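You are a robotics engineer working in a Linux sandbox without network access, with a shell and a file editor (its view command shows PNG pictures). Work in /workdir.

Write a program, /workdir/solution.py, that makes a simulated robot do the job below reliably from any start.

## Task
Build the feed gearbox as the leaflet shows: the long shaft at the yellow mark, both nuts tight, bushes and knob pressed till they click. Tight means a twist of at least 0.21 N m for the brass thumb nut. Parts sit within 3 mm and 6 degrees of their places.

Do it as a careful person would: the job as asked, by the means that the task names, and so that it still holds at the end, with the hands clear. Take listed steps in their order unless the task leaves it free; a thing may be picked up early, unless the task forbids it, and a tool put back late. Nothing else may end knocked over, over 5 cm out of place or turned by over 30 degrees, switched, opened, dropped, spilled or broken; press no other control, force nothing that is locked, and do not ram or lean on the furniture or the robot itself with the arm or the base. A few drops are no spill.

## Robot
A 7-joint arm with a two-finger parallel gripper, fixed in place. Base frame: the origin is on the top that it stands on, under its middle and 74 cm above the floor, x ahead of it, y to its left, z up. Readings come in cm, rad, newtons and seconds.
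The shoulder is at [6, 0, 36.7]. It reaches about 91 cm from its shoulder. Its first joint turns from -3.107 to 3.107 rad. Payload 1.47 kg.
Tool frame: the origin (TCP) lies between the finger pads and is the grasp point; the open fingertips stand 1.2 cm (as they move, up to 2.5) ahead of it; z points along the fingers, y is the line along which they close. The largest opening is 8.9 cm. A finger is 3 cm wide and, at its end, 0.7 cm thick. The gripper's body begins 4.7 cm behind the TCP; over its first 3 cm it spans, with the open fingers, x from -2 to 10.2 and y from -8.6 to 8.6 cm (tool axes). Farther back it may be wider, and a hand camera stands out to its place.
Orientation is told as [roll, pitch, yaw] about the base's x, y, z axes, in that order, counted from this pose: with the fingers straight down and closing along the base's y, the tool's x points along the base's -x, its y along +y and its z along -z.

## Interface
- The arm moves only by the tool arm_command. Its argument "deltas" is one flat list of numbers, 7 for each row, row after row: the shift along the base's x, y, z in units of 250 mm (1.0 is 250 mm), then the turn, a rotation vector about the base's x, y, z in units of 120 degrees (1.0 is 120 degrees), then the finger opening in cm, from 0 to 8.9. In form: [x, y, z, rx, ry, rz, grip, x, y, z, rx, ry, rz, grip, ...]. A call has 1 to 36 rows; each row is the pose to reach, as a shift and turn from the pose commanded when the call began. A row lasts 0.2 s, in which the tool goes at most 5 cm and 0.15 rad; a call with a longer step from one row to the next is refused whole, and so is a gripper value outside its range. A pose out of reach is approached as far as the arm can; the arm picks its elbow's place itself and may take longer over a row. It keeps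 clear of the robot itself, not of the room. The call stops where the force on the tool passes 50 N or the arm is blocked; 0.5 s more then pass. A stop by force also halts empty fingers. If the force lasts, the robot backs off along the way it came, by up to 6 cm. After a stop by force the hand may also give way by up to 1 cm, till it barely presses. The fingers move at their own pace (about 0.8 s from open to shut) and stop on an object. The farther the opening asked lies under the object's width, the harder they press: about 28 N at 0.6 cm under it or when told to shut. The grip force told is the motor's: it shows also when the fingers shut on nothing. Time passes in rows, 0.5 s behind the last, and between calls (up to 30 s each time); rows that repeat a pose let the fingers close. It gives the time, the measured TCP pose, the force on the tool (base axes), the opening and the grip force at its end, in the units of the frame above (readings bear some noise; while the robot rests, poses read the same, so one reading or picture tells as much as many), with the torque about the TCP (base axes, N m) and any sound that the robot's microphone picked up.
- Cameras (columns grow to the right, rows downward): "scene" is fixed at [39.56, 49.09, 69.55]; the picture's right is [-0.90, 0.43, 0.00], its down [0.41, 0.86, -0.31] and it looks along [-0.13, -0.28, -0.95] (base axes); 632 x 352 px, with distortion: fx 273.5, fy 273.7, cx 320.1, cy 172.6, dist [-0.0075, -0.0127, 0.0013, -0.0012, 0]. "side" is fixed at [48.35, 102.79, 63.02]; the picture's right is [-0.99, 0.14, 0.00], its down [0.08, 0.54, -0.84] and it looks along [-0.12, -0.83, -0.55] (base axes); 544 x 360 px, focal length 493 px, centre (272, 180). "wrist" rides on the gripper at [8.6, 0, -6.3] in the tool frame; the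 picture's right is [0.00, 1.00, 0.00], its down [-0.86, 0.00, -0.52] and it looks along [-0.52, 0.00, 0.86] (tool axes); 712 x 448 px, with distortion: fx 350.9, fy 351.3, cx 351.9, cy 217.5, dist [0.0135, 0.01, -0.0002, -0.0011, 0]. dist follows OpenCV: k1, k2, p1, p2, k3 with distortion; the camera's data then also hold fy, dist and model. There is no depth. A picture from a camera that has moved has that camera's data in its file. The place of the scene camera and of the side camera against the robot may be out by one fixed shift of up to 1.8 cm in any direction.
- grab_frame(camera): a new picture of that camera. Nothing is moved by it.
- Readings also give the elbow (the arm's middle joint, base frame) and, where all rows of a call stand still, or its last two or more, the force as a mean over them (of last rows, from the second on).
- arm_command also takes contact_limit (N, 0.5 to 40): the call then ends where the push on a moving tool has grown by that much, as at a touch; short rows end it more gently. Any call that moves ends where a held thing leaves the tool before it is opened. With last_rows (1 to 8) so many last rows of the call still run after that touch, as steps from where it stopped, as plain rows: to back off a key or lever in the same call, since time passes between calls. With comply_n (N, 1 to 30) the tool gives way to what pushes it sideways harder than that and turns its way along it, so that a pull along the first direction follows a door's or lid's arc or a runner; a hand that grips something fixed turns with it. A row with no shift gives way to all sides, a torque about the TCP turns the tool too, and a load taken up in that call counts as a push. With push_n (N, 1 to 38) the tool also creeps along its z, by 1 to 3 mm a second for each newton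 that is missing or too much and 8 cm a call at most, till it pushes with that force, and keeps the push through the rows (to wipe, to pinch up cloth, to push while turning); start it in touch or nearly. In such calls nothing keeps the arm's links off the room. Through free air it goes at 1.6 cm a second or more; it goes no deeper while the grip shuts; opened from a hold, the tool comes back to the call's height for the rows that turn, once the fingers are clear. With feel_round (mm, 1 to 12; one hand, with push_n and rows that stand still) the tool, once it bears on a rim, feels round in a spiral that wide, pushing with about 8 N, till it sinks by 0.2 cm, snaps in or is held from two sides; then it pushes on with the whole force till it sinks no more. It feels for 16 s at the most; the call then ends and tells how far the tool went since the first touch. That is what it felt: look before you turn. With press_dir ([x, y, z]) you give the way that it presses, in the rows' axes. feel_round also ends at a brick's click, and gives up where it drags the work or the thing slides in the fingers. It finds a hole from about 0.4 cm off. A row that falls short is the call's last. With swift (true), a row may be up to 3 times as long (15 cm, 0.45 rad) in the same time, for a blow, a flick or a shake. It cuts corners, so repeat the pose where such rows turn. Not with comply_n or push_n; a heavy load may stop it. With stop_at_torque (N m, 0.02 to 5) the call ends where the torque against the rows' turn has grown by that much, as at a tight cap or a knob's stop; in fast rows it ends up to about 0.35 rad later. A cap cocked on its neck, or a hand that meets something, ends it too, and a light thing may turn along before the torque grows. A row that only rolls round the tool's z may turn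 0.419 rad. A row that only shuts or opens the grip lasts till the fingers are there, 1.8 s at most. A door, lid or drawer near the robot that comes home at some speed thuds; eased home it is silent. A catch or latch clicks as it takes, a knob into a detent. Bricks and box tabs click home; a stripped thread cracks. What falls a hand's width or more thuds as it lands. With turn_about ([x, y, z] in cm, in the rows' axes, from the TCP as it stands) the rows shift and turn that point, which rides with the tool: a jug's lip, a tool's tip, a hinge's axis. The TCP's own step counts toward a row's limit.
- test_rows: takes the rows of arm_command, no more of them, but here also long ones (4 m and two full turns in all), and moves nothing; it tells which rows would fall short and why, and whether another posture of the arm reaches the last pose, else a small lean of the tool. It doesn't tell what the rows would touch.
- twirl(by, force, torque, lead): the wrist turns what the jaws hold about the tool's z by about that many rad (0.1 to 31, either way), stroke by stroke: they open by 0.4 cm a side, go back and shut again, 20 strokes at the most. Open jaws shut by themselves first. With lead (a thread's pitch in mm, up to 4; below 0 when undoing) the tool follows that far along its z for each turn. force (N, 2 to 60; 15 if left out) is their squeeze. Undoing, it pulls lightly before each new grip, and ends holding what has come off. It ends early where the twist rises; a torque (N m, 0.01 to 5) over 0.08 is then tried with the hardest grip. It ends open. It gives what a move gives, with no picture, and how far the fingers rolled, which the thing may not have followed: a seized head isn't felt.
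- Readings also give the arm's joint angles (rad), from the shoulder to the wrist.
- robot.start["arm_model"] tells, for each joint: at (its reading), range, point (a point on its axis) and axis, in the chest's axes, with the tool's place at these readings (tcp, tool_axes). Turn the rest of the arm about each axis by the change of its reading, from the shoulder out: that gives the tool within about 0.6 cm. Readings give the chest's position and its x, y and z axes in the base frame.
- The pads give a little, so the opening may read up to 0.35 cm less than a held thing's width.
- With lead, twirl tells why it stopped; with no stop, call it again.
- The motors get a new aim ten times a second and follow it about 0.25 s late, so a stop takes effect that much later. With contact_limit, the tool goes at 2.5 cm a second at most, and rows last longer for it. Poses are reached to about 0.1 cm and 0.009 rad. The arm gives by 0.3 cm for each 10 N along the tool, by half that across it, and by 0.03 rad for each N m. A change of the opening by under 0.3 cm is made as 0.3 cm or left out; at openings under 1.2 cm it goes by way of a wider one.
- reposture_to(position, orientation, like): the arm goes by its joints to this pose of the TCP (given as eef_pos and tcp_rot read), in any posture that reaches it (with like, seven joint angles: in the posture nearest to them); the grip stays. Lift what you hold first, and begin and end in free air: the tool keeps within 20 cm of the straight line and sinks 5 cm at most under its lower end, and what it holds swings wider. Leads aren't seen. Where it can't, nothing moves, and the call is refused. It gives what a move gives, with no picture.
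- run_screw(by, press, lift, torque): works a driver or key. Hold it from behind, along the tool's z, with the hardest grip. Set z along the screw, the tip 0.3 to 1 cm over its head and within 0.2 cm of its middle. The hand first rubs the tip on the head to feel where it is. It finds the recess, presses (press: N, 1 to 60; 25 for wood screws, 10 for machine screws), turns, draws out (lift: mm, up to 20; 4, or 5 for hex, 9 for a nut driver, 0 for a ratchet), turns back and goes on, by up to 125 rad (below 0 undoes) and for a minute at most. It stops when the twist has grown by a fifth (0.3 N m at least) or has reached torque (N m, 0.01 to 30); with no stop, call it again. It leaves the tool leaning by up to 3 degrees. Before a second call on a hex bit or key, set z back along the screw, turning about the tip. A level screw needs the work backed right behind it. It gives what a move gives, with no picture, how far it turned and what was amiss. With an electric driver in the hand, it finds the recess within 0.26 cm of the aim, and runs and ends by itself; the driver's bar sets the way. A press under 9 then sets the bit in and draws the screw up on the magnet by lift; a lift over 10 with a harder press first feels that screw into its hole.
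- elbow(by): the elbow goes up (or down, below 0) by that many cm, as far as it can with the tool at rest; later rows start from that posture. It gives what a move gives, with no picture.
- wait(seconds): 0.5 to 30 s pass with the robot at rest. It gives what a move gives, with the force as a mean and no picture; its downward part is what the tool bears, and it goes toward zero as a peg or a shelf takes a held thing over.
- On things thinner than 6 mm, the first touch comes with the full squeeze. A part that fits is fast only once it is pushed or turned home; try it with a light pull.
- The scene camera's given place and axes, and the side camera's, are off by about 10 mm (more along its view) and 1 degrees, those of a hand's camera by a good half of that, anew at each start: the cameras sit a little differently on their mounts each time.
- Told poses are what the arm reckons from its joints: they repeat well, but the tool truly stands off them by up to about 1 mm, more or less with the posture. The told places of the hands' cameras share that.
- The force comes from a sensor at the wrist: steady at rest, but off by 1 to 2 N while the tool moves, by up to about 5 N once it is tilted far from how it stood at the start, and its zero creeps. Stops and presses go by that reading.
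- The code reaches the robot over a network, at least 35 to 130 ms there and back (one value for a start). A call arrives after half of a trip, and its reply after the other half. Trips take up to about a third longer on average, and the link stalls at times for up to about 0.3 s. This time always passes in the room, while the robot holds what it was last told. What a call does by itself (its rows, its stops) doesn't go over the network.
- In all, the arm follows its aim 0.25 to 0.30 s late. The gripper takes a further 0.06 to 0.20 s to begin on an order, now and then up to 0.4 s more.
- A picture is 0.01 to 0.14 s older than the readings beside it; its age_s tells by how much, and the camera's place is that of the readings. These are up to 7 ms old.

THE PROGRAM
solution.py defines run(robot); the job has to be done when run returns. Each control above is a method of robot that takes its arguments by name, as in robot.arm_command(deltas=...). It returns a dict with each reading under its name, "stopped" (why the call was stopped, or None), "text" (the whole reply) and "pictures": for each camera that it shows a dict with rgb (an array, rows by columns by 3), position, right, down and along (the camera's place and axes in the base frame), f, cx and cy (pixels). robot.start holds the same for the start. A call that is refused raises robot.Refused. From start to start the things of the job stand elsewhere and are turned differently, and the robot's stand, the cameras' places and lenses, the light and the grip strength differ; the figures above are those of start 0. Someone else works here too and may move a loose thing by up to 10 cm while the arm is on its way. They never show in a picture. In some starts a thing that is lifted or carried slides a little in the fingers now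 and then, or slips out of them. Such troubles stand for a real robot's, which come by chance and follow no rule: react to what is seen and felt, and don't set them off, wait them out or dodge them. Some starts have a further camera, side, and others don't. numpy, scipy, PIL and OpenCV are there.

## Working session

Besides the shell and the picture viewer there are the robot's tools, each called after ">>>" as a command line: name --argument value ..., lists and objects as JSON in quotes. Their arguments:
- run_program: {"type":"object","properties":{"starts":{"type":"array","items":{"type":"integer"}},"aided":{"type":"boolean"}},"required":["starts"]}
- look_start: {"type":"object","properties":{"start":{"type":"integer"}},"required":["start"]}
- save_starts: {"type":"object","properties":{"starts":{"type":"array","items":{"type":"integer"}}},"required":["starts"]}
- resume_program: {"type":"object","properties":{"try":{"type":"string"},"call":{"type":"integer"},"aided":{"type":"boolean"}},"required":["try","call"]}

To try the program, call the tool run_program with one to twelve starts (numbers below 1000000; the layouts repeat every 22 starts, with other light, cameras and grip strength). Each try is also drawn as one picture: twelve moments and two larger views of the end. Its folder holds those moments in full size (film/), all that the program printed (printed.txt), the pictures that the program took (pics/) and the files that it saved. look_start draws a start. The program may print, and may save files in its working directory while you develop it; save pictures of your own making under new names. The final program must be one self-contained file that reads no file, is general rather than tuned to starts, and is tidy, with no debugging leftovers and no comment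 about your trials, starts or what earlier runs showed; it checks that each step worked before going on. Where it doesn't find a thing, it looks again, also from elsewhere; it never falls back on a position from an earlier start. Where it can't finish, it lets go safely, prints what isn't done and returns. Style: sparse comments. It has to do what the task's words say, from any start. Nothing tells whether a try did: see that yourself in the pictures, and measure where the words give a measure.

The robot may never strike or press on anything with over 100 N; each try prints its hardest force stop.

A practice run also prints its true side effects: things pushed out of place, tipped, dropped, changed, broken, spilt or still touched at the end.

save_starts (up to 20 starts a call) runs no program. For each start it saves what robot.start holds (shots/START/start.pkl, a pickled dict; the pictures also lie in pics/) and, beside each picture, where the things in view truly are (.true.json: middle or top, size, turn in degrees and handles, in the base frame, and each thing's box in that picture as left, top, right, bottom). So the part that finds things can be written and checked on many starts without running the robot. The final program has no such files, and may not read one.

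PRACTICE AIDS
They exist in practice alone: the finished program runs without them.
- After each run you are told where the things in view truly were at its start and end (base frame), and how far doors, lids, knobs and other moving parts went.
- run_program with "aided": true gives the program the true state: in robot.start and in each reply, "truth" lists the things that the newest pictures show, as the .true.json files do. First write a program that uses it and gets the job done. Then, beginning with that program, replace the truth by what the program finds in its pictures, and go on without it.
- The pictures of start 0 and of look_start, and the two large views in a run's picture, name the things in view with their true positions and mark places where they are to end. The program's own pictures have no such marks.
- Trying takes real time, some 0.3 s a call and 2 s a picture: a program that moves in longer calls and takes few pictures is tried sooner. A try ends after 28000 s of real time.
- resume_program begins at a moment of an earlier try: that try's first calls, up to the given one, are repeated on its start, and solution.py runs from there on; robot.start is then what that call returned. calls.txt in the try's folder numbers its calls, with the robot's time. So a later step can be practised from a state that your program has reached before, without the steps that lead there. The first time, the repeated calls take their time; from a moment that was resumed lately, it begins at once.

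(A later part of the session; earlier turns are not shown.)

```bash
cd /workdir && wc -l src/*.py && cat src/a_base.py src/b_view.py
```

```text
  109 src/a_base.py
  217 src/b_view.py
  384 src/c_parts.py
  268 src/d_bench.py
  117 src/e_arm.py
  389 src/f_hand.py
  411 src/g_job.py
 1895 total
"""Builds the feed gearbox. Lengths are in cm, angles in rad, forces in N."""
import heapq
import math
from collections import Counter, namedtuple
from contextlib import suppress
from copy import copy
from dataclasses import dataclass
from functools import cached_property, lru_cache, partial
from itertools import combinations, islice, product

import cv2
import numpy as np
from scipy import fft, ndimage
from scipy.optimize import least_squares, minimize
from scipy.spatial.distance import cdist
from scipy.spatial.transform import Rotation


class Trouble(Exception):
    """A step went wrong in a way that a fresh look and another try may mend."""


PI = math.pi
DEG = PI / 180
UP = np.array([0.0, 0.0, 1.0])
TOOL_DOWN = np.diag([-1.0, 1.0, -1.0])
CAMERA_IN_TOOL = np.array([8.6, 0.0, -6.3])
SHOULDER = np.array([6.0, 0.0, 36.7])

# The housing's own axes: x along the bores towards the yellow mark, z up from the bench.
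PLATE_Z, PLATE_X, PLATE_Y = 2.6, 10.0, 3.2
BORE_RADIUS = 0.965
A, B, C = 4.0, 0.0, -4.0
STUDS = (8.5, -8.5)


def rot(vector):
    return Rotation.from_rotvec(vector).as_matrix()


def rotvec(matrix):
    return Rotation.from_matrix(matrix).as_rotvec()


def yawed(angle):
    c, s = math.cos(angle), math.sin(angle)
    return np.array([[c, -s, 0], [s, c, 0], [0, 0, 1.0]])


def tool_axes(heading, tilt=0.0):
    """The camera lies behind the heading; a positive tilt points the fingers to its side."""
    c, s = math.cos(tilt), math.sin(tilt)
    return yawed(heading) @ np.array([[c, 0, s], [0, 1, 0], [-s, 0, c]]) @ TOOL_DOWN


def turned_to(R, axis):
    """The axes R, turned the shortest way till their z lies along an axis."""
    return Rotation.align_vectors([axis], [R[:, 2]])[0].as_matrix() @ R


def wrap(angle, period=2 * PI):
    return (angle + period / 2) % period - period / 2


def azimuth(p):
    return math.atan2(p[1] - SHOULDER[1], p[0] - SHOULDER[0])


def norm(v):
    return np.linalg.norm(v, axis=-1)


def circle(count):
    a = np.arange(count) * 2 * PI / count
    return np.c_[np.cos(a), np.sin(a), 0 * a]


class Pose(namedtuple('Pose', 'p R')):
    def __call__(self, *local):
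        return np.asarray(local[0] if len(local) == 1 else local, float) @ self.R.T + self.p

    def __matmul__(self, other):
        return Pose(self(other.p), self.R @ other.R)

    def local(self, points):
        return (np.asarray(points, float) - self.p) @ self.R

    def inverse(self):
        return Pose(-self.p @ self.R, self.R.T)

    def moved(self, shift):
        return Pose(self.p + shift, self.R)

    def at_height(self, z):
        return Pose(np.r_[self.p[:2], z], self.R)

    @property
    def lean(self):
        return math.acos(min(1, abs(self.R[2, 2])))

    @property
    def yaw(self):
        return math.atan2(-self.R[0, 1], self.R[1, 1])


def upright(x, y, z=0.0, yaw=0.0):
    return Pose(np.array([x, y, z], float), yawed(yaw))


# Colours as (red - green, green - blue) over the brightest channel.
MAT, GREY, BRASS, WOOD, COPPER, RUST, RED, BLUE = range(8)
CHROMA = {MAT: [(-0.18, 0.18), (-0.11, 0.14)], GREY: [(0.055, 0.09), (-0.02, 0.0)],
          BRASS: [(0.145, 0.37), (0.02, 0.45), (0.03, 0.3)], WOOD: [(0.19, 0.26)],
          COPPER: [(0.3, 0.3), (0.3, 0.44)], RUST: [(0.47, 0.155), (0.32, 0.09)],
          RED: [(0.72, 0.05), (0.56, 0.03)], BLUE: [(-0.35, -0.38), (-0.08, -0.17)]}


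def fingertip(opening):
    """How far the fingertips stand ahead of the TCP."""
    return math.sqrt(5.5 ** 2 - (opening / 2 - 0.9035) ** 2) - 2.954


class View:
    """A picture of the hand camera; `mount` corrects the camera's told place and axes."""

    def __init__(self, picture, tool, opening, mount):
        self.image, self.wanted = np.array(picture['rgb'], np.uint8), np.uint8(1)
        self.height, self.width = self.image.shape[:2]
        u, _, vt = np.linalg.svd(np.array([picture[k] for k in ('right', 'down', 'along')], float).T)
        self.told = Pose(np.array(picture['position'], float), u @ vt)
        self.focal = np.array([picture['f'], picture.get('fy', picture['f'])])
        self.centre = np.array([picture['cx'], picture['cy']])
        self.dist = np.array(picture.get('dist', [0.0] * 5), float)
        self.tool, self.opening = tool, opening
        self.correct(mount)

    @property
    def rgb(self):
        return np.float32(self.image)

    def correct(self, mount):
        self.camera = self.told @ Pose(mount[:3], rot(mount[3:6]))

    def project(self, points):
        q = self.camera.local(points)
        depth = np.maximum(q[..., 2], 1e-3)
        x, y = np.clip(q[..., 0] / depth, -1.6, 1.6), np.clip(q[..., 1] / depth, -1.6, 1.6)
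        k1, k2, p1, p2, k3 = self.dist
        r = x * x + y * y
        gain = 1 + r * (k1 + r * (k2 + r * k3))
        return np.stack([x * gain + 2 * p1 * x * y + p2 * (r + 2 * x * x),
                         y * gain + p1 * (r + 2 * y * y) + 2 * p2 * x * y], -1) * self.focal + self.centre

    def rays(self, pixels):
        matrix = np.array([[self.focal[0], 0, self.centre[0]], [0, self.focal[1], self.centre[1]], [0, 0, 1]])
        xy = cv2.undistortPoints(np.array(pixels, float).reshape(-1, 1, 2), matrix, self.dist)[:, 0]
        return np.c_[xy, np.ones(len(xy))] @ self.camera.R.T

    def on_level(self, pixels, z):
        rays = self.rays(pixels)
        return self.camera.p + rays * ((z - self.camera.p[2]) / np.minimum(rays[:, 2], -1e-3))[:, None]

    def sample(self, image, pixels):
        flat = pixels.reshape(-1, 2).astype(np.float32)
        flat = np.pad(flat, ((0, -len(flat) % 256), (0, 0))).reshape(-1, 256, 2)
        values = cv2.remap(image, flat, None, cv2.INTER_LINEAR)
        return values.reshape(-1, *image.shape[2:])[:pixels[..., 0].size].reshape(pixels.shape[:-1] + image.shape[2:])

    def inside(self, pixels, margin=3):
        return ((pixels > margin) & (pixels < [self.width - 1 - margin, self.height - 1 - margin])).all(-1)

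    def sees(self, points):
        """Which points are in the picture and not behind a finger."""
        eye, target = self.tool.local(self.camera.p), self.tool.local(points)
        free = self.inside(self.project(points))
        for x in (1.7, 0, -1.7):
            share = (x - eye[0]) / np.minimum(target[..., 0] - eye[0], -1e-3)
            side = abs(eye[1] + share * (target[..., 1] - eye[1])) - self.opening / 2
            depth = fingertip(self.opening) - eye[2] - share * (target[..., 2] - eye[2])
            thickness = np.interp(depth, [0, 1, 4, 6], [1.1, 1.6, 2.4, 6])
            free &= ~((share < 1) & (depth > -0.2) & (side > -0.15) & (side < thickness))
        return free

    def chroma(self, blur):
        rgb = cv2.GaussianBlur(self.rgb, (0, 0), blur)
        top = rgb.max(2) + 10
        return (rgb[..., 0] - rgb[..., 1]) / top, (rgb[..., 1] - rgb[..., 2]) / top, top

    @cached_property
    def classes(self):
        """Each pixel's share in each colour class, from 0 to 255; none where the fingers are."""
        a, b, top = self.chroma(0.6)
        far = np.dstack([np.min([np.hypot(a - u, b - v) for u, v in CHROMA[c]], 0) for c in sorted(CHROMA)])
        shares = np.exp((far.min(2, keepdims=True) - far) / 0.03)
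        shares /= shares.sum(2, keepdims=True)
        glare = (top > 250) & (b > 0.12)
        shares[glare] = [0.5 * (c in (BRASS, COPPER)) for c in sorted(CHROMA)]
        light = np.clip((top / cv2.dilate(top, np.ones((9, 9))) - 0.45) / 0.25, 0, 1)[..., None]
        metal = shares[..., [BRASS, WOOD, COPPER]]
        shares[..., [BRASS, WOOD, COPPER]] = metal * light
        shares[..., GREY] += (metal * (1 - light)).sum(2)
        pixels = np.mgrid[2:self.width:4, 2:self.height:4].T
        free = self.sees((self.camera.p + 50 * self.rays(pixels)).reshape(*pixels.shape[:2], 3))
        return np.uint8(255 * shares * cv2.resize(np.float32(free), (self.width, self.height))[..., None] + 0.5)

    @property
    @lru_cache(4)
    def colours(self):
        return self.classes * self.wanted / np.float32(255)

    def share_of(self, colour):
        similar = 0.5 * self.colours[..., BRASS + COPPER - colour] if colour in (BRASS, COPPER) else 0
        return self.colours[..., colour] + similar

    @property
    @lru_cache(4)
    def slopes(self):
        level = cv2.GaussianBlur(np.sqrt(self.rgb + 10), (0, 0), 0.8)
        return [cv2.Sobel(level, cv2.CV_32F, *order, scale=1 / 8) * self.wanted for order in ((1, 0), (0, 1))]

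    def silhouette(self, shapes, margin):
        mask = np.zeros((self.height, self.width), np.uint8)
        for shape in shapes:
            cv2.fillConvexPoly(mask, cv2.convexHull(np.int32(self.project(corners(shape, margin)))), 1)
        return mask

    def without(self, shapes):
        view = copy(self)
        view.wanted = 1 - self.silhouette(shapes, 0.1)[..., None]
        return view

    def changes(self, before):
        """Which pixels show something new, compared with an earlier view from the same place, and which can tell."""
        pixels = np.mgrid[:self.width, :self.height].T
        pixels = before.project(self.on_level(pixels, 1.0)).reshape(pixels.shape)
        now, then = np.dstack(self.chroma(1)[:2]), before.sample(np.dstack(before.chroma(1)[:2]), pixels)
        excess = norm(now - np.clip(now, cv2.erode(then, None), cv2.dilate(then, None)))
        seen = before.sample(before.colours.sum(2), pixels) * self.colours.sum(2) > 0.99
        return np.clip(excess / 0.04 - 0.5, 0, 1), np.float32(seen)

    def normals(self, points, tangents, outward):
        pixels = self.project(points)
        along = self.project(points + 0.01 * tangents) - pixels
        across = np.c_[along[:, 1], -along[:, 0]] / np.maximum(norm(along), 1e-9)[:, None]
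        side = ((self.project(points + 0.01 * outward) - pixels) * across).sum(1)
        return pixels, across * np.where(side < 0, -1, 1)[:, None]


def peak(profiles, steps):
    """Where each row peaks, between its samples."""
    k = profiles[:, 1:-1].argmax(1) + 1
    a, b, c = (profiles[np.arange(len(k)), k + i] for i in (-1, 0, 1))
    shift = np.clip(0.5 * (a - c) / np.minimum(a - 2 * b + c, -1e-6), -1, 1)
    return steps[k] + (steps[1] - steps[0]) * shift, b


def blobs(mask, least):
    count, labels, stats, _ = cv2.connectedComponentsWithStats(mask.astype(np.uint8))
    return [np.argwhere(labels == i)[:, ::-1].astype(float) for i in range(1, count) if stats[i, 4] >= least]


def oblong(points):
    """The middle, the direction of the long side and both sides of the smallest enclosing rectangle."""
    middle, (a, b), angle = cv2.minAreaRect(points[:, :2].astype(np.float32))
    return np.array(middle, float), angle * DEG + (PI / 2 if b > a else 0), max(a, b), min(a, b)


def find_housing(view):
    r, g, b = cv2.GaussianBlur(view.rgb, (0, 0), 0.8).transpose(2, 0, 1)
    red = (r > 1.14 * g + 4) & (r > b + 10) & (g - b < 0.6 * (r - g))
    yellow = (g > 1.25 * b + 10) & (r > g) & (g > 0.65 * r)
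    for blob in blobs(ndimage.binary_opening(red), 600):
        middle, yaw, length, width = oblong(view.on_level(blob, PLATE_Z))
        if abs(length / (2 * PLATE_X) - 1) > 0.12 or abs(width / (2 * PLATE_Y) - 1) > 0.15:
            continue
        patch = np.stack(np.meshgrid(np.linspace(5.2, 7.2, 21), np.linspace(-2.8, 2.8, 57), PLATE_Z), -1)
        poses = [upright(*middle, 0, yaw + turn) for turn in (0, PI)]
        marks = [view.sample(yellow.astype(np.float32), view.project(pose(patch))).sum() for pose in poses]
        if max(marks) > 15 + 2 * min(marks):
            return poses[int(np.argmax(marks))]
    return None


def plate_edges():
    points, outward = [], []
    for x in (A, B, C):
        points.append(circle(24) * BORE_RADIUS + [x, 0, PLATE_Z])
        outward.append(-circle(24))
    for side in (-1, 1):
        points += [[(x, side * PLATE_Y, PLATE_Z) for x in np.linspace(-8.8, 8.8, 30)],
                   [(side * PLATE_X, y, PLATE_Z) for y in np.linspace(-2.1, 2.1, 12)]]
        outward += [[(0, side, 0)] * 30, [(side, 0, 0)] * 12]
    return np.vstack(points), np.vstack(outward)


def measure_plate(view, housing, reach):
    """Finds the red-to-blue edges near where they should be."""
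    points, outward = plate_edges()
    outward = outward @ housing.R.T
    pixels, across = view.normals(housing(points), np.cross(UP, outward), outward)
    steps = np.arange(-reach - 1.5, reach + 1.51, 0.25)
    profiles = view.sample(view.rgb @ np.float32([1, 0, -1]), pixels[:, None] + across[:, None] * steps[:, None])
    shift, strength = peak(-ndimage.gaussian_filter1d(profiles, 3, axis=1, order=1), steps)
    good = (profiles[:, 0] > 15) & (profiles.min(1) < -8) & (abs(shift) < reach) & view.inside(pixels, 6)
    return points[good], (pixels + across * shift[:, None])[good], across[good]


def calibrate(views, guesses):
    """Fits the camera's mount and the housing's pose to the plate's edges in several views."""
    x = np.r_[np.zeros(6), np.mean([g.p[:2] for g in guesses], 0), guesses[0].yaw]
    for reach in (6, 4, 2.5, 2):
        edges = [measure_plate(view, guess, reach) for view, guess in zip(views, guesses)]

        def misfit(x):
            housing, out = upright(x[6], x[7], 0, x[8]), [x[:3] / 3, x[3:6] / 0.05]
            for view, (points, pixels, across) in zip(views, edges):
                view.correct(x)
                out.append(((view.project(housing(points)) - pixels) * across).sum(1))
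            return np.concatenate(out)

        x = least_squares(misfit, x, x_scale='jac').x if reach == 6 else x
        x = least_squares(misfit, x, loss='soft_l1', f_scale=0.3, x_scale='jac').x
        guesses = [upright(x[6], x[7], 0, x[8])] * len(views)
    return x[:6], guesses[0], float(np.median(abs(misfit(x))))
```

```bash
cd /workdir && cat src/c_parts.py src/d_bench.py
```

```text
@dataclass(eq=False)
class Kind:
    """A part as rings (radius, from, to) stacked on its axis, or as a bar (half length, half width, height)."""
    name: str
    colour: int
    rings: tuple = ()
    bore: float = 0.0
    teeth: int = 0
    bar: tuple = ()
    holes: tuple = ()
    pegs: tuple = ()

    @property
    def height(self):
        return self.bar[2] if self.bar else max(ring[2] for ring in self.rings)

    @property
    def widest(self):
        return max(self.rings)

    @property
    def middle(self):
        return UP * self.height / 2

    @property
    def radius(self):
        """Of the sphere round the part."""
        return math.hypot(self.bar[0] if self.bar else self.widest[0], self.height / 2)

    @property
    def reversible(self):
        return bool(self.bar or self.teeth) or len(self.rings) == 1

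    def solids(self, pose):
        if self.bar:
            return [solid(pose, *self.bar[:2], 0, 0, self.height)] + [
                solid(pose @ upright(x, 0), 0, 0, radius, 0, top) for x in self.pegs for radius, top in PEG]
        return [solid(pose, 0, 0, radius, low, high) for radius, low, high in self.rings]

    @cached_property
    def hull(self):
        return np.vstack([corners(shape, 0) for shape in self.solids(ORIGIN)])

    @cached_property
    def body(self):
        """Points well inside the part."""
        points = np.random.default_rng(0).uniform(self.hull.min(0), self.hull.max(0), (1500, 3))
        return points[self.depth(points) > 0.12]

    def depth(self, points):
        inside = -np.min([distance(points, shape) for shape in self.solids(ORIGIN)], 0)
        return np.minimum(inside, norm(points[..., :2]) - self.bore) if self.bore else inside

    def bottom(self, pose):
        return pose(self.hull)[:, 2].min()

    def laid(self, pose, axis):
        """The pose turned about the part's middle till its axis is this one."""
        R = turned_to(pose.R, axis)
        return Pose(pose(self.middle) - R @ self.middle, R)

    @cached_property
    def outline(self):
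        """Edge points and their tangents."""
        loops = []
        if self.bar:
            x, y, z = self.bar
            corner = 1.2 if self.colour == BLUE else 0.1
            a = np.linspace(0, PI / 2, 5)
            loops.append(np.vstack([(np.c_[np.cos(a), np.sin(a), 0 * a] * corner) @ yawed(i * PI / 2).T
                                    + [u * (x - corner), v * (y - corner), z]
                                    for i, (u, v) in enumerate([(1, 1), (-1, 1), (-1, -1), (1, -1)])]))
            loops += [circle(16) * radius + [at, 0, z] for at, radius in self.holes]
        elif self.teeth:
            tip, _, top = self.widest
            flank = np.array([(tip - 0.55, 0.14, top), (tip - 0.3, 0.16, top), (tip, 0.06, top)])
            tooth = np.vstack([flank * [1, -1, 1], flank[::-1]])
            loops.append(np.vstack([tooth @ yawed(2 * PI * i / self.teeth).T for i in range(self.teeth)]))
            loops.append(circle(24) * 1.1 + [0, 0, self.height])
            loops += [circle(6) @ yawed(PI / 6).T * self.bore / math.cos(PI / 6) + [0, 0, self.height - 0.1]]
        else:
            loops += [circle(40) * radius + [0, 0, z] for radius, low, high in self.rings for z in (low, high)]
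            loops += [circle(24) * self.bore + [0, 0, z] for z in (0, self.height) if self.bore]
        points, tangents = [], []
        for loop in loops:
            for a, b in zip(loop, np.roll(loop, -1, 0)):
                count = max(1, round(norm(b - a) / (0.35 if self.bar else 0.18)))
                points += [a + (b - a) * (i + 0.5) / count for i in range(count)]
                tangents += [(b - a) / norm(b - a)] * count
        return np.array(points), np.array(tangents)

    def edges(self, pose, view):
        """The edge points that the view shows, and their tangents, in the part's axes."""
        (points, tangents), eye = self.outline, pose.local(view.camera.p)
        if self.bar or self.teeth:
            points = points if eye[2] > 0 else points * [1, 1, -1] + 2 * self.middle
        else:
            for radius, low, high in self.rings:
                spread = math.acos(min(1, radius / max(norm(eye[:2]), 1e-6)))
                for a in math.atan2(eye[1], eye[0]) + np.array([-spread, spread]) if spread > 0.8 else []:
                    side = [(radius * math.cos(a), radius * math.sin(a), z) for z in np.arange(low + 0.1, high, 0.18)]
                    points, tangents = np.vstack([points, side]), np.vstack([tangents, [UP] * len(side)])
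            rays = (eye - points) / norm(eye - points)[:, None]
            path = points[:, None] + rays[:, None] * np.arange(0.1, 4, 0.1)[:, None]
            far, z = norm(path[..., :2]), path[..., 2]
            hidden = np.any([(far < radius - 0.02) & (z > low + 0.01) & (z < high - 0.01)
                             for radius, low, high in self.rings], axis=(0, 2))
            points, tangents = points[~hidden], tangents[~hidden]
        seen = view.sees(pose(points))
        return points[seen], tangents[seen]


BUSH = Kind('bush', COPPER, ((0.76, 0, 1.67), (1.19, 1.67, 2.27)), 0.51)
WASHER = Kind('washer', COPPER, ((1.2, 0.04, 0.4),), 0.52)
SPACER = Kind('spacer', BRASS, ((1.0, 0.03, 1.58),), 0.68)
NUT = Kind('thumb nut', BRASS, ((0.8, 0, 0.48), (1.38, 0.48, 1.48)), 0.44)
KNOB = Kind('knob', RED, ((1.04, 0, 1.45), (1.48, 1.45, 2.58)))
SMALL_GEAR = Kind('small gear', GREY, ((1.72, 0.2, 1.4), (1.1, 0, 1.6)), 0.58, 12)
LARGE_GEAR = Kind('large gear', GREY, ((2.7, 0.2, 1.4), (1.1, 0, 1.6)), 0.58, 20)
SHORT_SHAFT = Kind('short shaft', GREY, ((0.48, 0.08, 2.28), (0.59, 2.28, 5.32), (0.39, 5.32, 6.55), (0.24, 6.55, 6.9)))
LONG_SHAFT = Kind('long shaft', GREY, ((0.48, 0.08, 2.28), (0.59, 2.28, 5.32), (0.39, 5.32, 8.65), (0.24, 8.65, 9.0)))
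BRIDGE = Kind('bridge', BLUE, bar=(9.97, 1.48, 0.97), holes=((A, 0.48), (B, 0.48), (C, 0.48), (8.5, 0.44), (-8.5, 0.44)))
RACK = Kind('shaft rack', WOOD, bar=(7.14, 1.8, 2.2))
STRIP = Kind('washer strip', WOOD, bar=(8.3, 2.8, 0.9), pegs=(-5.5, 0, 5.5))
PEG = ((0.85, 1.9), (0.38, 2.5))
SHAFTS = (SHORT_SHAFT, LONG_SHAFT)
SHAFT_LEANS = np.array([0, 10, 20, 30, 42, 55, 68, 79, 90, 101, 113]) * DEG
SOCKETS = {RACK: ((0, 0.6, LONG_SHAFT), (-4.8, 0.6, SHORT_SHAFT), (4.8, 0.6, SHORT_SHAFT)),
           STRIP: tuple((x, 1.9, WASHER) for x in STRIP.pegs)}


def edge_score(kind, poses, views):
    """How well the pictures' edges bear the part out at each of some nearby poses, from 0 to 1."""
    middle = poses[len(poses) // 2]
    places, turns = np.array([pose.p for pose in poses]), np.array([pose.R.T for pose in poses])
    total, count = np.zeros(len(poses)), 0
    for view in views:
        points, tangents = kind.edges(middle, view)
        if len(points):
            pixels = view.project(points @ turns + places[:, None])
            along = view.project((points + 0.02 * tangents) @ turns + places[:, None]) - pixels
            along /= np.maximum(norm(along), 1e-9)[..., None]
            du, dv = (view.sample(slope, pixels) for slope in view.slopes)
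            across = norm(du * along[..., 1:] - dv * along[..., :1]) - norm(du * along[..., :1] + dv * along[..., 1:])
            total += (np.maximum(across, 0) / (abs(across) + 0.35)).sum(1)
            count += len(points)
    return total / max(count, len(kind.outline[0]) / 4)


def fit(kind, pose, views, moves):
    """Searches the moves (shift, turn about the part's middle, first step as a share) for the best edges."""
    moves = [(np.asarray(shift, float), np.asarray(turn, float), share) for shift, turn, share in moves]
    shifts, turns = (np.array([move[i] for move in moves]) for i in (0, 1))
    steps, middle = np.array([move[2] for move in moves]), kind.middle
    axes = [np.linspace(-1, 1, 2 * round(1 / step) + 1) for step in steps]
    for _ in range(5):
        grid = np.stack(np.meshgrid(*axes, indexing='ij'), -1).reshape(-1, len(moves))
        poses = [Pose(pose(middle) + shift - R @ middle, R)
                 for shift, R in zip(grid @ shifts, rot(grid @ turns) @ pose.R)]
        scores = edge_score(kind, poses, views)
        pose, steps = poses[int(scores.argmax())], steps / 2
        axes = [np.array([-step, 0, step]) for step in steps]
    return pose, float(scores.max())


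def slide(direction, reach, step=0.08):
    return np.asarray(direction) * reach, np.zeros(3), step / reach


def spin(axis, reach, step):
    return np.zeros(3), np.asarray(axis) * reach, step / reach


def fit_standing(kind, pose, views, reach):
    moves = [slide([1, 0, 0], reach), slide([0, 1, 0], reach)]
    if kind.bar:
        moves.append(spin(UP, 2 * DEG, 0.7 * DEG))
    elif kind.teeth:
        moves.append(spin(UP, PI / kind.teeth, PI / kind.teeth / 4))
    return fit(kind, pose, views, moves)


def is_at(kind, pose, view):
    pose, score = fit_standing(kind, pose, [view], 0.16)
    note('is_at', kind.name, score, colour_share(kind, pose, [view]))
    return score + 0.5 * colour_share(kind, pose, [view]) > 0.5


def fit_held(kind, hold, view):
    """Between the pads a part can slide downwards and, where it is held askew, swivel."""
    pivot, down = UP * (fingertip(view.opening) - 0.5), -view.tool.R[2] * [1, 0, 1]
    swivels = np.arange(-24, 25, 3) * DEG if hold.lean > 20 * DEG else [0]

    def moved(slip, swivel):
        R = rot([0, swivel, 0])
        return Pose(pivot + slip * down - R @ pivot, R) @ hold

    def score(move):
        pose = view.tool @ moved(*move)
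        return edge_score(kind, [pose.moved(view.tool.R[:, 1] * y) for y in (-0.04, 0, 0.04)], [view]).max()

    best = max(product(np.arange(0, 2.3 if kind in SHAFTS else 1.3, 0.08), swivels), key=score)
    gain = score(best) - max(score((0, 0)), score((0.08, 0)))
    note('hold', best[0], best[1] / DEG, gain, score(best))
    return moved(*best) if gain > 0.11 else hold


def face_flat(gear, pose, view):
    """The gear's pose turned by whole teeth, so that a flat of its bore faces along x."""
    x, y = np.mgrid[-1:1.01:0.025, -1:1.01:0.025]
    face = view.sample(np.sqrt(view.rgb.mean(2) + 10), view.project(pose(np.dstack([x, y, 0 * x + gear.height]))))
    along_x, along_y = np.gradient(ndimage.gaussian_filter(face, 2))
    slope = (along_x + 1j * along_y)[abs(np.hypot(x, y) - 0.6) < 0.28]
    flat = np.angle((abs(slope) ** 2 * np.exp(6j * np.angle(slope))).sum()) / 6
    turns = np.arange(gear.teeth // 2) * 2 * PI / gear.teeth
    return pose @ upright(0, 0, 0, turns[abs(wrap(turns - flat, PI / 3)).argmin()])


def attitudes(kind):
    """Turns that sample the ways in which a part can come to lie."""
    step = 0.5 / kind.radius
    if kind.bar:
        leans = [(0, 0), (0, 0.08), (0, -0.08), (0.35, 0), (-0.35, 0), (PI / 2, 0)]
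        return [yawed(yaw) @ rot([*lean, 0]) for yaw in np.arange(0, PI, step) for lean in leans]
    top = PI / 2 if kind.reversible else PI
    leans = np.linspace(0, top, 1 + round(top / step)) if kind.radius < 3.4 else SHAFT_LEANS
    return [yawed(yaw) @ rot([0, lean, 0]) for lean in leans
            for yaw in np.linspace(0, 2 * PI, max(1, round(2 * PI * math.sin(lean) / step)), endpoint=False)]


class Matcher:
    """Slides a part's colour and edges over a view, to score many places of its middle at once."""

    def __init__(self, kind, view, spot, places):
        self.kind, self.view, self.middle = kind, view, view.project(spot)
        self.scale = 7 * norm(view.camera.p - spot) / view.focal[0]
        self.half = int(9 * kind.radius) + 4
        self.places = (view.project(places) - self.middle) * self.scale
        spare = int(abs(self.places).max()) + 2
        self.places += spare
        slope = view.slopes[0] + 1j * view.slopes[1]
        edges = (slope ** 2).sum(2) / (norm(abs(slope)) + 0.35) ** 2
        own = view.share_of(kind.colour) + 0.3 * (1 - view.colours.sum(2))
        image = cv2.GaussianBlur(np.float32(np.dstack([own, edges.real, edges.imag])), (0, 0), 0.6 / self.scale)
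        side = np.arange(fft.next_fast_len(2 * (spare + self.half) + 1, real=True)) - spare - self.half
        window = view.sample(image, self.middle + np.dstack(np.meshgrid(side, side)) / self.scale)
        self.shape, self.spectrum = window.shape[:2], fft.rfft2(window.transpose(2, 0, 1))

    def pixels(self, points):
        pixels = (self.view.project(points) - self.middle) * self.scale + self.half + 0.5
        return np.clip(np.int32(pixels), 0, 2 * self.half)

    def scores(self, pose):
        mask = np.zeros((2 * self.half + 1,) * 2, np.float32)
        for shape in self.kind.solids(pose):
            cv2.fillConvexPoly(mask, cv2.convexHull(self.pixels(corners(shape, -0.05))), 1)
        halo, edges = cv2.dilate(mask, None, iterations=2) - mask, np.zeros(mask.shape, complex)
        points, tangents = self.kind.edges(pose, self.view)
        along = (self.view.project(pose(points + 0.02 * tangents)) - self.view.project(pose(points))) @ [1, 1j]
        weight = -2 / (len(points) + 10)
        np.add.at(edges, tuple(self.pixels(pose(points)).T[::-1]), weight * np.exp(2j * np.angle(along)))
        template = np.float32([mask / mask.sum() - halo / halo.sum(), edges.real, edges.imag])
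        match = fft.irfft2((self.spectrum * fft.rfft2(template, self.shape).conj()).sum(0), self.shape)
        return self.view.sample(match, self.places)


def matches(kind, spot, places, turns, views):
    """For each turn, the likeness in each view and the pose at the best place for the part's middle."""
    matchers, found = [Matcher(kind, view, spot, places) for view in views], []
    for R in turns:
        pose = Pose(spot - R @ kind.middle, R)
        sunken = kind.bottom(pose) + places[:, 2] - spot[2] < -0.15
        scores = np.array([matcher.scores(pose) for matcher in matchers]) - 9 * sunken
        best = scores.sum(0).argmax()
        found.append((scores[:, best].copy(), pose.moved(places[best] - spot)))
    return sorted(found, key=lambda entry: -entry[0].sum())


def lattice(reach, step):
    return np.mgrid[-reach:reach + 0.01:step, -reach:reach + 0.01:step, -reach:reach + 0.01:step].reshape(3, -1).T


def colour_share(kind, pose, views):
    """How much of the part's body shows its colour."""
    pixels = [view.project(pose(kind.body)) for view in views]
    own = sum(view.sample(view.share_of(kind.colour), at).sum() for view, at in zip(views, pixels))
    return own / (sum(view.sample(view.colours, at).sum() for view, at in zip(views, pixels)) + 1)


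def recognise(kind, spot, places, views, others):
    """The score and the pose, in any attitude and with its middle near one of the places, that fit the views best."""
    def clash(pose):
        return max((other.encloses(pose(kind.body)).mean() for other in others), default=0)

    found, tried = [(0, None)], []
    for _, pose in matches(kind, spot, places, attitudes(kind), views):
        fresh = all(pose.R[:, 2] @ other.R[:, 2] < 0.9 or norm(pose.p - other.p) > 1.5 for other in tried)
        if len(tried) < 6 and fresh and clash(pose) < 0.25 and colour_share(kind, pose, views) > 0.25:
< truncated lines 299-373 >
...         inner, outer = (np.float32(mask) / mask.sum() for mask in (out < 0, (out > 0.2) & (out < 1)))
            score = cv2.filter2D(own, -1, inner - outer) * np.minimum(cv2.filter2D(mat, -1, outer) / 0.3, 1)
            _, value, _, (i, j) = cv2.minMaxLoc(score)
            if value > best[0]:
                place = self.points[2 * j:2 * j + 2, 2 * i:2 * i + 2].mean((0, 1))
                best = value, upright(*place[:2], 0, angle + math.atan2(across[1], across[0]))
        return [best] if best[0] > 0.45 else []

    def find(self, kind):
        return sorted(self.bars(kind) if kind.bar else self.round_parts(kind), key=lambda found: -found[0])


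@dataclass(eq=False)
class Part:
    kind: Kind
    pose: Pose
    fitted: bool = False
    home: 'Part' = None
    stray: bool = False
    hemmed_in: int = 0

    @property
    def standing(self):
        return self.pose.R[2, 2] > 0.9999

    def solids(self):
        return self.kind.solids(self.pose)

    def encloses(self, points):
        return self.kind.depth(self.pose.local(points)) > 0


def solid(pose, half_x, half_y, radius, low, high):
    """A box with rounded uprights; with no half sides, a cylinder."""
    return Pose(pose(0, 0, (low + high) / 2), pose.R), np.array([half_x, half_y, (high - low) / 2]), radius


def outside(local, half, radius):
    out = abs(local) - half
    side = norm(np.maximum(out[..., :2], 0)) + np.minimum(out[..., :2].max(-1), 0) - radius
    return np.hypot(np.maximum(side, 0), np.maximum(out[..., 2], 0)) + np.minimum(np.maximum(side, out[..., 2]), 0)


def distance(points, shape):
    return outside(shape[0].local(points), *shape[1:])


def corners(shape, margin):
    pose, half, radius = shape
    ring = circle(16) @ yawed(PI / 16).T
    ring = ring * (radius + margin) + np.sign(ring) * half
    return pose(np.vstack([ring - UP * half, ring + UP * (half + margin)]))


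ORIGIN = upright(0, 0)
POLE = solid(upright(-10, 18), 0, 0, 3.5, 10, 150)
STAND = [solid(upright(0, 4.5), 14.2, 18, 0, 6, 10.5), solid(ORIGIN, 0, 0, 11.8, 0, 6),
         solid(upright(*SHOULDER[:2]), 0, 0, 7, 10, 44), POLE]


def housing_solids(pose):
    return [solid(pose, 11.7, 3.6, 0.5, 0, 0.9), solid(pose, 9.4, 2.7, 0.9, 0, PLATE_Z)] + [
        solid(pose @ upright(x, 0), 0, 0, radius, 0, top) for x in STUDS for radius, top in ((1.0, 7.05), (0.4, 8.7))]


def nearest(views, point):
    return sorted((view for view in views if view.sees(point)), key=lambda view: norm(view.camera.p - point))[:3]


def straight_runs(rim, facing):
    """The longest straight runs among a footprint's rim points, each with a pose on it that faces away from a point."""
    for _ in range(3):
        best = np.zeros(len(rim), bool)
        for yaw in np.arange(0, 2 * PI, DEG) if len(rim) else ():
            depth = (rim - facing) @ yawed(yaw)[:, 1]
            for level in np.arange(max(depth.min(), 0), min(depth.min() + 3, depth.max()), 0.5):
                near = abs(depth - level) < 0.6
                if near.sum() > best.sum():
                    best, foot = near, upright(*rim[near].mean(0)[:2], 0, yaw)
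        if best.sum() < 12:
            return
        yield foot, rim[best]
        rim = rim[~best]


def leaning_board(views, foot, run):
    """The foot, the ends and the lean of a printed board, such as the leaflet, if one rises from a straight run."""
    ends = np.percentile(foot.local(run)[:, 0], [0, 100])
    x, up = np.meshgrid(np.arange(ends[0] + 1, ends[1] - 1, 0.25), np.arange(1, 16, 0.25))
    shades = [cv2.GaussianBlur(view.rgb[..., 0], (0, 0), 2.5) for view in views]

    def unlikeness(lean, shift=0.0, turn=0.0):
        face = (foot @ upright(0, shift, 0, turn))(np.dstack([x, up * math.sin(lean), up * math.cos(lean)]))
        looks = [(view.sample(shade, view.project(face)), view.sees(face)) for view, shade in zip(views, shades)]
        return -np.mean([np.corrcoef(a[s & t], b[s & t])[0, 1] for (a, s), (b, t) in combinations(looks, 2)
                         if (s & t).mean() > 0.12] or 0)

    first = np.array([min(np.arange(4, 50, 3) * DEG, key=unlikeness), 0, 0])
    simplex = first + np.diag([0.05, -0.5, 0.02, 0])[:, :3]
    best = minimize(lambda x: unlikeness(*x), first, method='Nelder-Mead',
                    options=dict(initial_simplex=simplex, maxfev=60))
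    lean, shift, turn = best.x
    return (foot @ upright(0, shift, 0, turn), ends, lean) if best.fun < -0.6 and lean > 0.1 else None


class Bench:
    """What stands where: the housing, the parts, and the heights of all other things."""
    HALF, WALLS = (50, 36), (-64, -43)

    def __init__(self, housing):
        self.housing, self.parts, self.fixtures, self.last_seen, self.board = housing, [], [], [], None
        x, y = np.mgrid[-self.HALF[0]:self.HALF[0] + 1, -self.HALF[1]:self.HALF[1] + 1]
        self.cells = housing(np.dstack([x, y, 0 * x]))
        self.mat, self.open = np.zeros((2, *x.shape), bool)
        self.set_heights(np.zeros(x.shape))

    def set_heights(self, heights):
        self.heights = heights
        taken = np.arange(45) < heights[..., None]
        self.room = ndimage.distance_transform_edt(~taken) - 0.8 if taken.any() else np.full(taken.shape, 99.0)

    def solids(self, but=None):
        return STAND + housing_solids(self.housing) + [
            shape for part in self.parts + self.fixtures if part is not but for shape in part.solids()]

    def carve(self, views):
        """Space is free where some view sees the mat, or a known thing, through it."""
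        voxels = self.cells[:, :, None] + UP * (np.arange(32)[:, None] + 0.5)
        free, seen = np.zeros(voxels.shape[:3], bool), np.zeros(self.mat.shape, bool)
        for view in views:
            clear = np.uint8(view.colours[..., MAT] > 0.5) * 255
            self.mat |= view.sample(clear, view.project(self.cells)) > 200
            clear[view.silhouette(self.solids()[len(STAND):], 0.5) > 0] = 255
            free |= view.sample(clear, view.project(voxels)) > 200
            seen |= view.sample(view.colours, view.project(self.cells)).sum(2) > 0.99
        top, square = np.zeros(self.mat.shape, np.uint8), np.ones((3, 3))
        self.mat = ndimage.binary_opening(self.mat, square)
        cv2.fillConvexPoly(top, cv2.convexHull(np.int32(np.argwhere(self.mat)[:, ::-1])), 1)
        self.top = ndimage.distance_transform_edt(top)
        self.open |= ndimage.binary_opening(free[..., 0], square)
        taken = seen & ~free[..., 0] & (self.top > 1) & (distance(self.cells + 8 * UP, STAND[0]) > 1.5)
        heights = np.cumprod(~free, 2).sum(2) * ndimage.binary_opening(taken, square)
        labels, count = ndimage.label(heights > 0)
        for own in (labels == i for i in range(1, count + 1)):
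            rim = self.cells[own & ~ndimage.binary_erosion(own) & ndimage.binary_dilation(self.mat, iterations=2)]
            for foot, run in straight_runs(rim, self.housing.p) if len(rim) > 30 else ():
                self.board = self.board or leaning_board(views, foot, run)
        if self.board:
            foot, ends, lean = self.board
            x, y, _ = foot.local(self.cells).transpose(2, 0, 1)
            own = np.isin(labels, labels[(x > ends[0]) & (x < ends[1]) & (abs(y - 3) < 1)]) & (heights > 0)
            front = np.r_[ends, x[own & (abs(y - 3) < 1)]]
            under = own & (x > front.min() - 4) & (x < front.max() + 4)
            heights = np.where(under, np.minimum(heights, np.maximum(y / math.tan(lean), 1)), heights)
        self.set_heights(heights)

    def lookup(self, grid, points, order=1):
        index = self.housing.local(points) + [*self.HALF, -0.5]
        return ndimage.map_coordinates(grid, np.moveaxis(index, -1, 0)[:grid.ndim], order=order, mode='nearest')

    def room_at(self, points):
        """How far points are from the walls and from things that are no parts."""
        return np.minimum(self.lookup(self.room, points), (self.housing.local(points)[..., :2] - self.WALLS).min(-1))

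    def gauge(self, but=None, enough=2.0):
        """A function that tells how far some points stay from everything but one part."""
        middles, axes, halves, radii = map(np.array, zip(*[(*pose, *size) for pose, *size in self.solids(but)]))

        def clearance(points):
            i, j = np.nonzero(cdist(points, middles) < norm(halves) + radii + enough)
            gaps = outside(np.einsum('nk,nkl->nl', points[i] - middles[j], axes[j]), halves[j], radii[j])
            return min(gaps.min(initial=enough), self.room_at(points).min())

        return clearance

    def ground(self, points):
        """The height of what something dropped at these points would land on."""
        heights = np.zeros(points.shape[:-1])
        for shape in self.solids():
            top, under = corners(shape, 0)[:, 2].max(), distance(points * [1, 1, 0] + shape[0].p * UP, shape) < 0
            heights[under] = np.maximum(heights[under], top * (top < 9))
        return heights

    def new_things(self, pairs, kinds):
        """Where things of these kinds' colours have come to lie, from pairs of a later and an earlier view."""
        grid = self.housing(np.mgrid[-44:44:0.25, -34:30:0.25, 0:1][..., 0].T)
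        grid[..., 2] = self.ground(grid) + 0.6
        votes, voters = np.zeros((2, *grid.shape[:2]))
        for view, before in pairs:
            new, seen = view.changes(before)
            new *= cv2.dilate(np.max([view.share_of(kind.colour) for kind in kinds], 0), None, iterations=2)
            seen *= 1 - view.silhouette([shape for part in self.parts for shape in part.solids()], 0.1)
            pixels = view.project(grid)
            votes += view.sample(new * seen, pixels)
            voters += view.sample(seen, pixels)
        share = votes / (voters + 0.5) * self.lookup(self.open, grid, 0)
        labels, count = ndimage.label(ndimage.binary_closing(ndimage.binary_opening(share > 0.4), iterations=2))
        patches = sorted((labels == i + 1 for i in range(count)), key=lambda own: -share[own].sum())
        return [grid[own].mean(0) for own in patches if own.sum() > 10]

    def open_spots(self, part):
        """Places on the mat with room for a part and the hand, the best first."""
        room = np.min([distance(self.cells, shape) for shape in self.solids(part)], 0)
        room = np.minimum(np.minimum(room, self.top), self.room_at(self.cells) - 3)
        far = norm(self.cells[..., :2] - SHOULDER[:2])
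        cost = -np.minimum(room, 6) + 0.08 * norm(self.cells - self.housing.p) + 0.3 * np.maximum(abs(far - 45) - 12, 0)
        for _ in range(8):
            spot = self.cells.reshape(-1, 3)[cost.argmin()]
            cost[norm(self.cells - spot) < 6] = math.inf
            yield spot

    def forget(self, part):
        self.parts = [other for other in self.parts if other is not part]
        self.last_seen.append(part.pose(part.kind.middle))

    def add(self, part):
        middle = part.pose(part.kind.middle)
        if all(norm(other.pose(other.kind.middle) - middle) > 0.6 for other in self.parts if other.kind is part.kind):
            self.parts.append(part)
            note('stray', part.kind.name, part.pose.p, math.acos(np.clip(part.pose.R[2, 2], -1, 1)) / DEG, part.kind.bottom(part.pose))

    def locate(self, part, view, reach):
        """Corrects a part's pose from a close view. A shaft is found by its rack."""
        seen = part.home if part.home and part.kind in SHAFTS else part
        pose, score = fit_standing(seen.kind, seen.pose, [view], reach)
        note('locate', seen.kind.name, pose.p - seen.pose.p, rotvec(pose.R @ seen.pose.R.T)[2] / DEG, score)
        if score < (0.22 if part.stray else 0.33 if seen.kind.teeth else 0.42):
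            raise Trouble(f'the {part.kind.name} is not where it was')
        shift = pose @ seen.pose.inverse()
        for other in [seen] + [other for other in self.parts if other.home is seen and not other.fitted]:
            other.pose = shift @ other.pose

    def still_there(self, part, views):
        near = nearest(views, part.pose.p)
        score = fit_standing(part.kind, part.pose, near, 0.24)[1] if near else 1
        note('there', part.kind.name, score)
        return score > 0.25

    def settle(self, kind, pose):
        """A part at a measured pose, set straight where it clearly rests on something flat or in a socket."""
        if kind.reversible and pose.R[2, 2] < 0:
            pose = pose @ Pose(2 * kind.middle, rot([PI, 0, 0]))
        for fixture in self.fixtures:
            for x, z, own in SOCKETS[fixture.kind]:
                socket = fixture.pose @ upright(x, 0, z)
                if (kind is own or {kind, own} == set(SHAFTS)) and norm(socket.p - pose.p) < 0.4 and pose.R[2, 2] > 0.98:
                    return Part(kind, socket, home=fixture)
        straight = (kind.laid(pose, axis) for axis in (UP, -UP, pose.R[:, 2] * [1, 1, 1e-9]))
        pose = next((other for other in straight if norm(other(kind.hull) - pose(kind.hull)).max() < 0.3), pose)
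        gap = kind.bottom(pose) - self.ground(pose(kind.middle)[None])[0]
        return Part(kind, pose.moved(-gap * UP * (abs(gap) < 0.25)), stray=True)

    def identify(self, spot, kinds, views):
        """The score and the part, of one of these kinds, that best explain the views of a spot."""
        near = [part for part in self.parts if norm(part.pose.p - spot) < 18]
        views = [view.without(shape for part in near if not part.fitted for shape in part.solids()) for view in views]
        floor = spot * [1, 1, 0] + np.mgrid[-3.6:3.7:0.2, -3.6:3.7:0.2, 0:1].reshape(3, -1).T
        highest, found = max(self.ground(floor).max(), spot[2]), [(0, None, None)]
        for kind in kinds:
            places = np.vstack([floor + z * UP for z in np.arange(0.2, highest + min(kind.radius, 4.6) + 0.3, 0.2)])
            found.append((*recognise(kind, spot, places, views, near), kind))
        note('identify', self.housing.local(spot), [(k.name, round(float(s), 2)) for s, _, k in found[1:]])
        score, pose, kind = max(found, key=lambda entry: entry[0])
        return score, pose and self.settle(kind, pose)

    def take_stock(self, views, kinds):
        """Finds the parts that stand on the mat. Returns them, the surest first."""
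        plan, found = Plan(views, self.housing @ upright(3, 0), 45, 30), []
        for kind in kinds:
            for colour, pose in plan.find(kind)[:6]:
                pose, edges = fit_standing(kind, pose, nearest(views, pose.p), 0.32)
                found.append((colour * edges / (0.6 if kind.teeth else 1), Part(kind, pose)))
        parts = []
        for score, part in sorted(found, key=lambda entry: -entry[0]):
            taken = self.solids() + [shape for other in parts for shape in other.solids()]
            if score > 0.32 and all(distance(part.pose(0, 0, 0.5), shape) > 0.5 for shape in taken):
                parts.append(part)
        return parts
```

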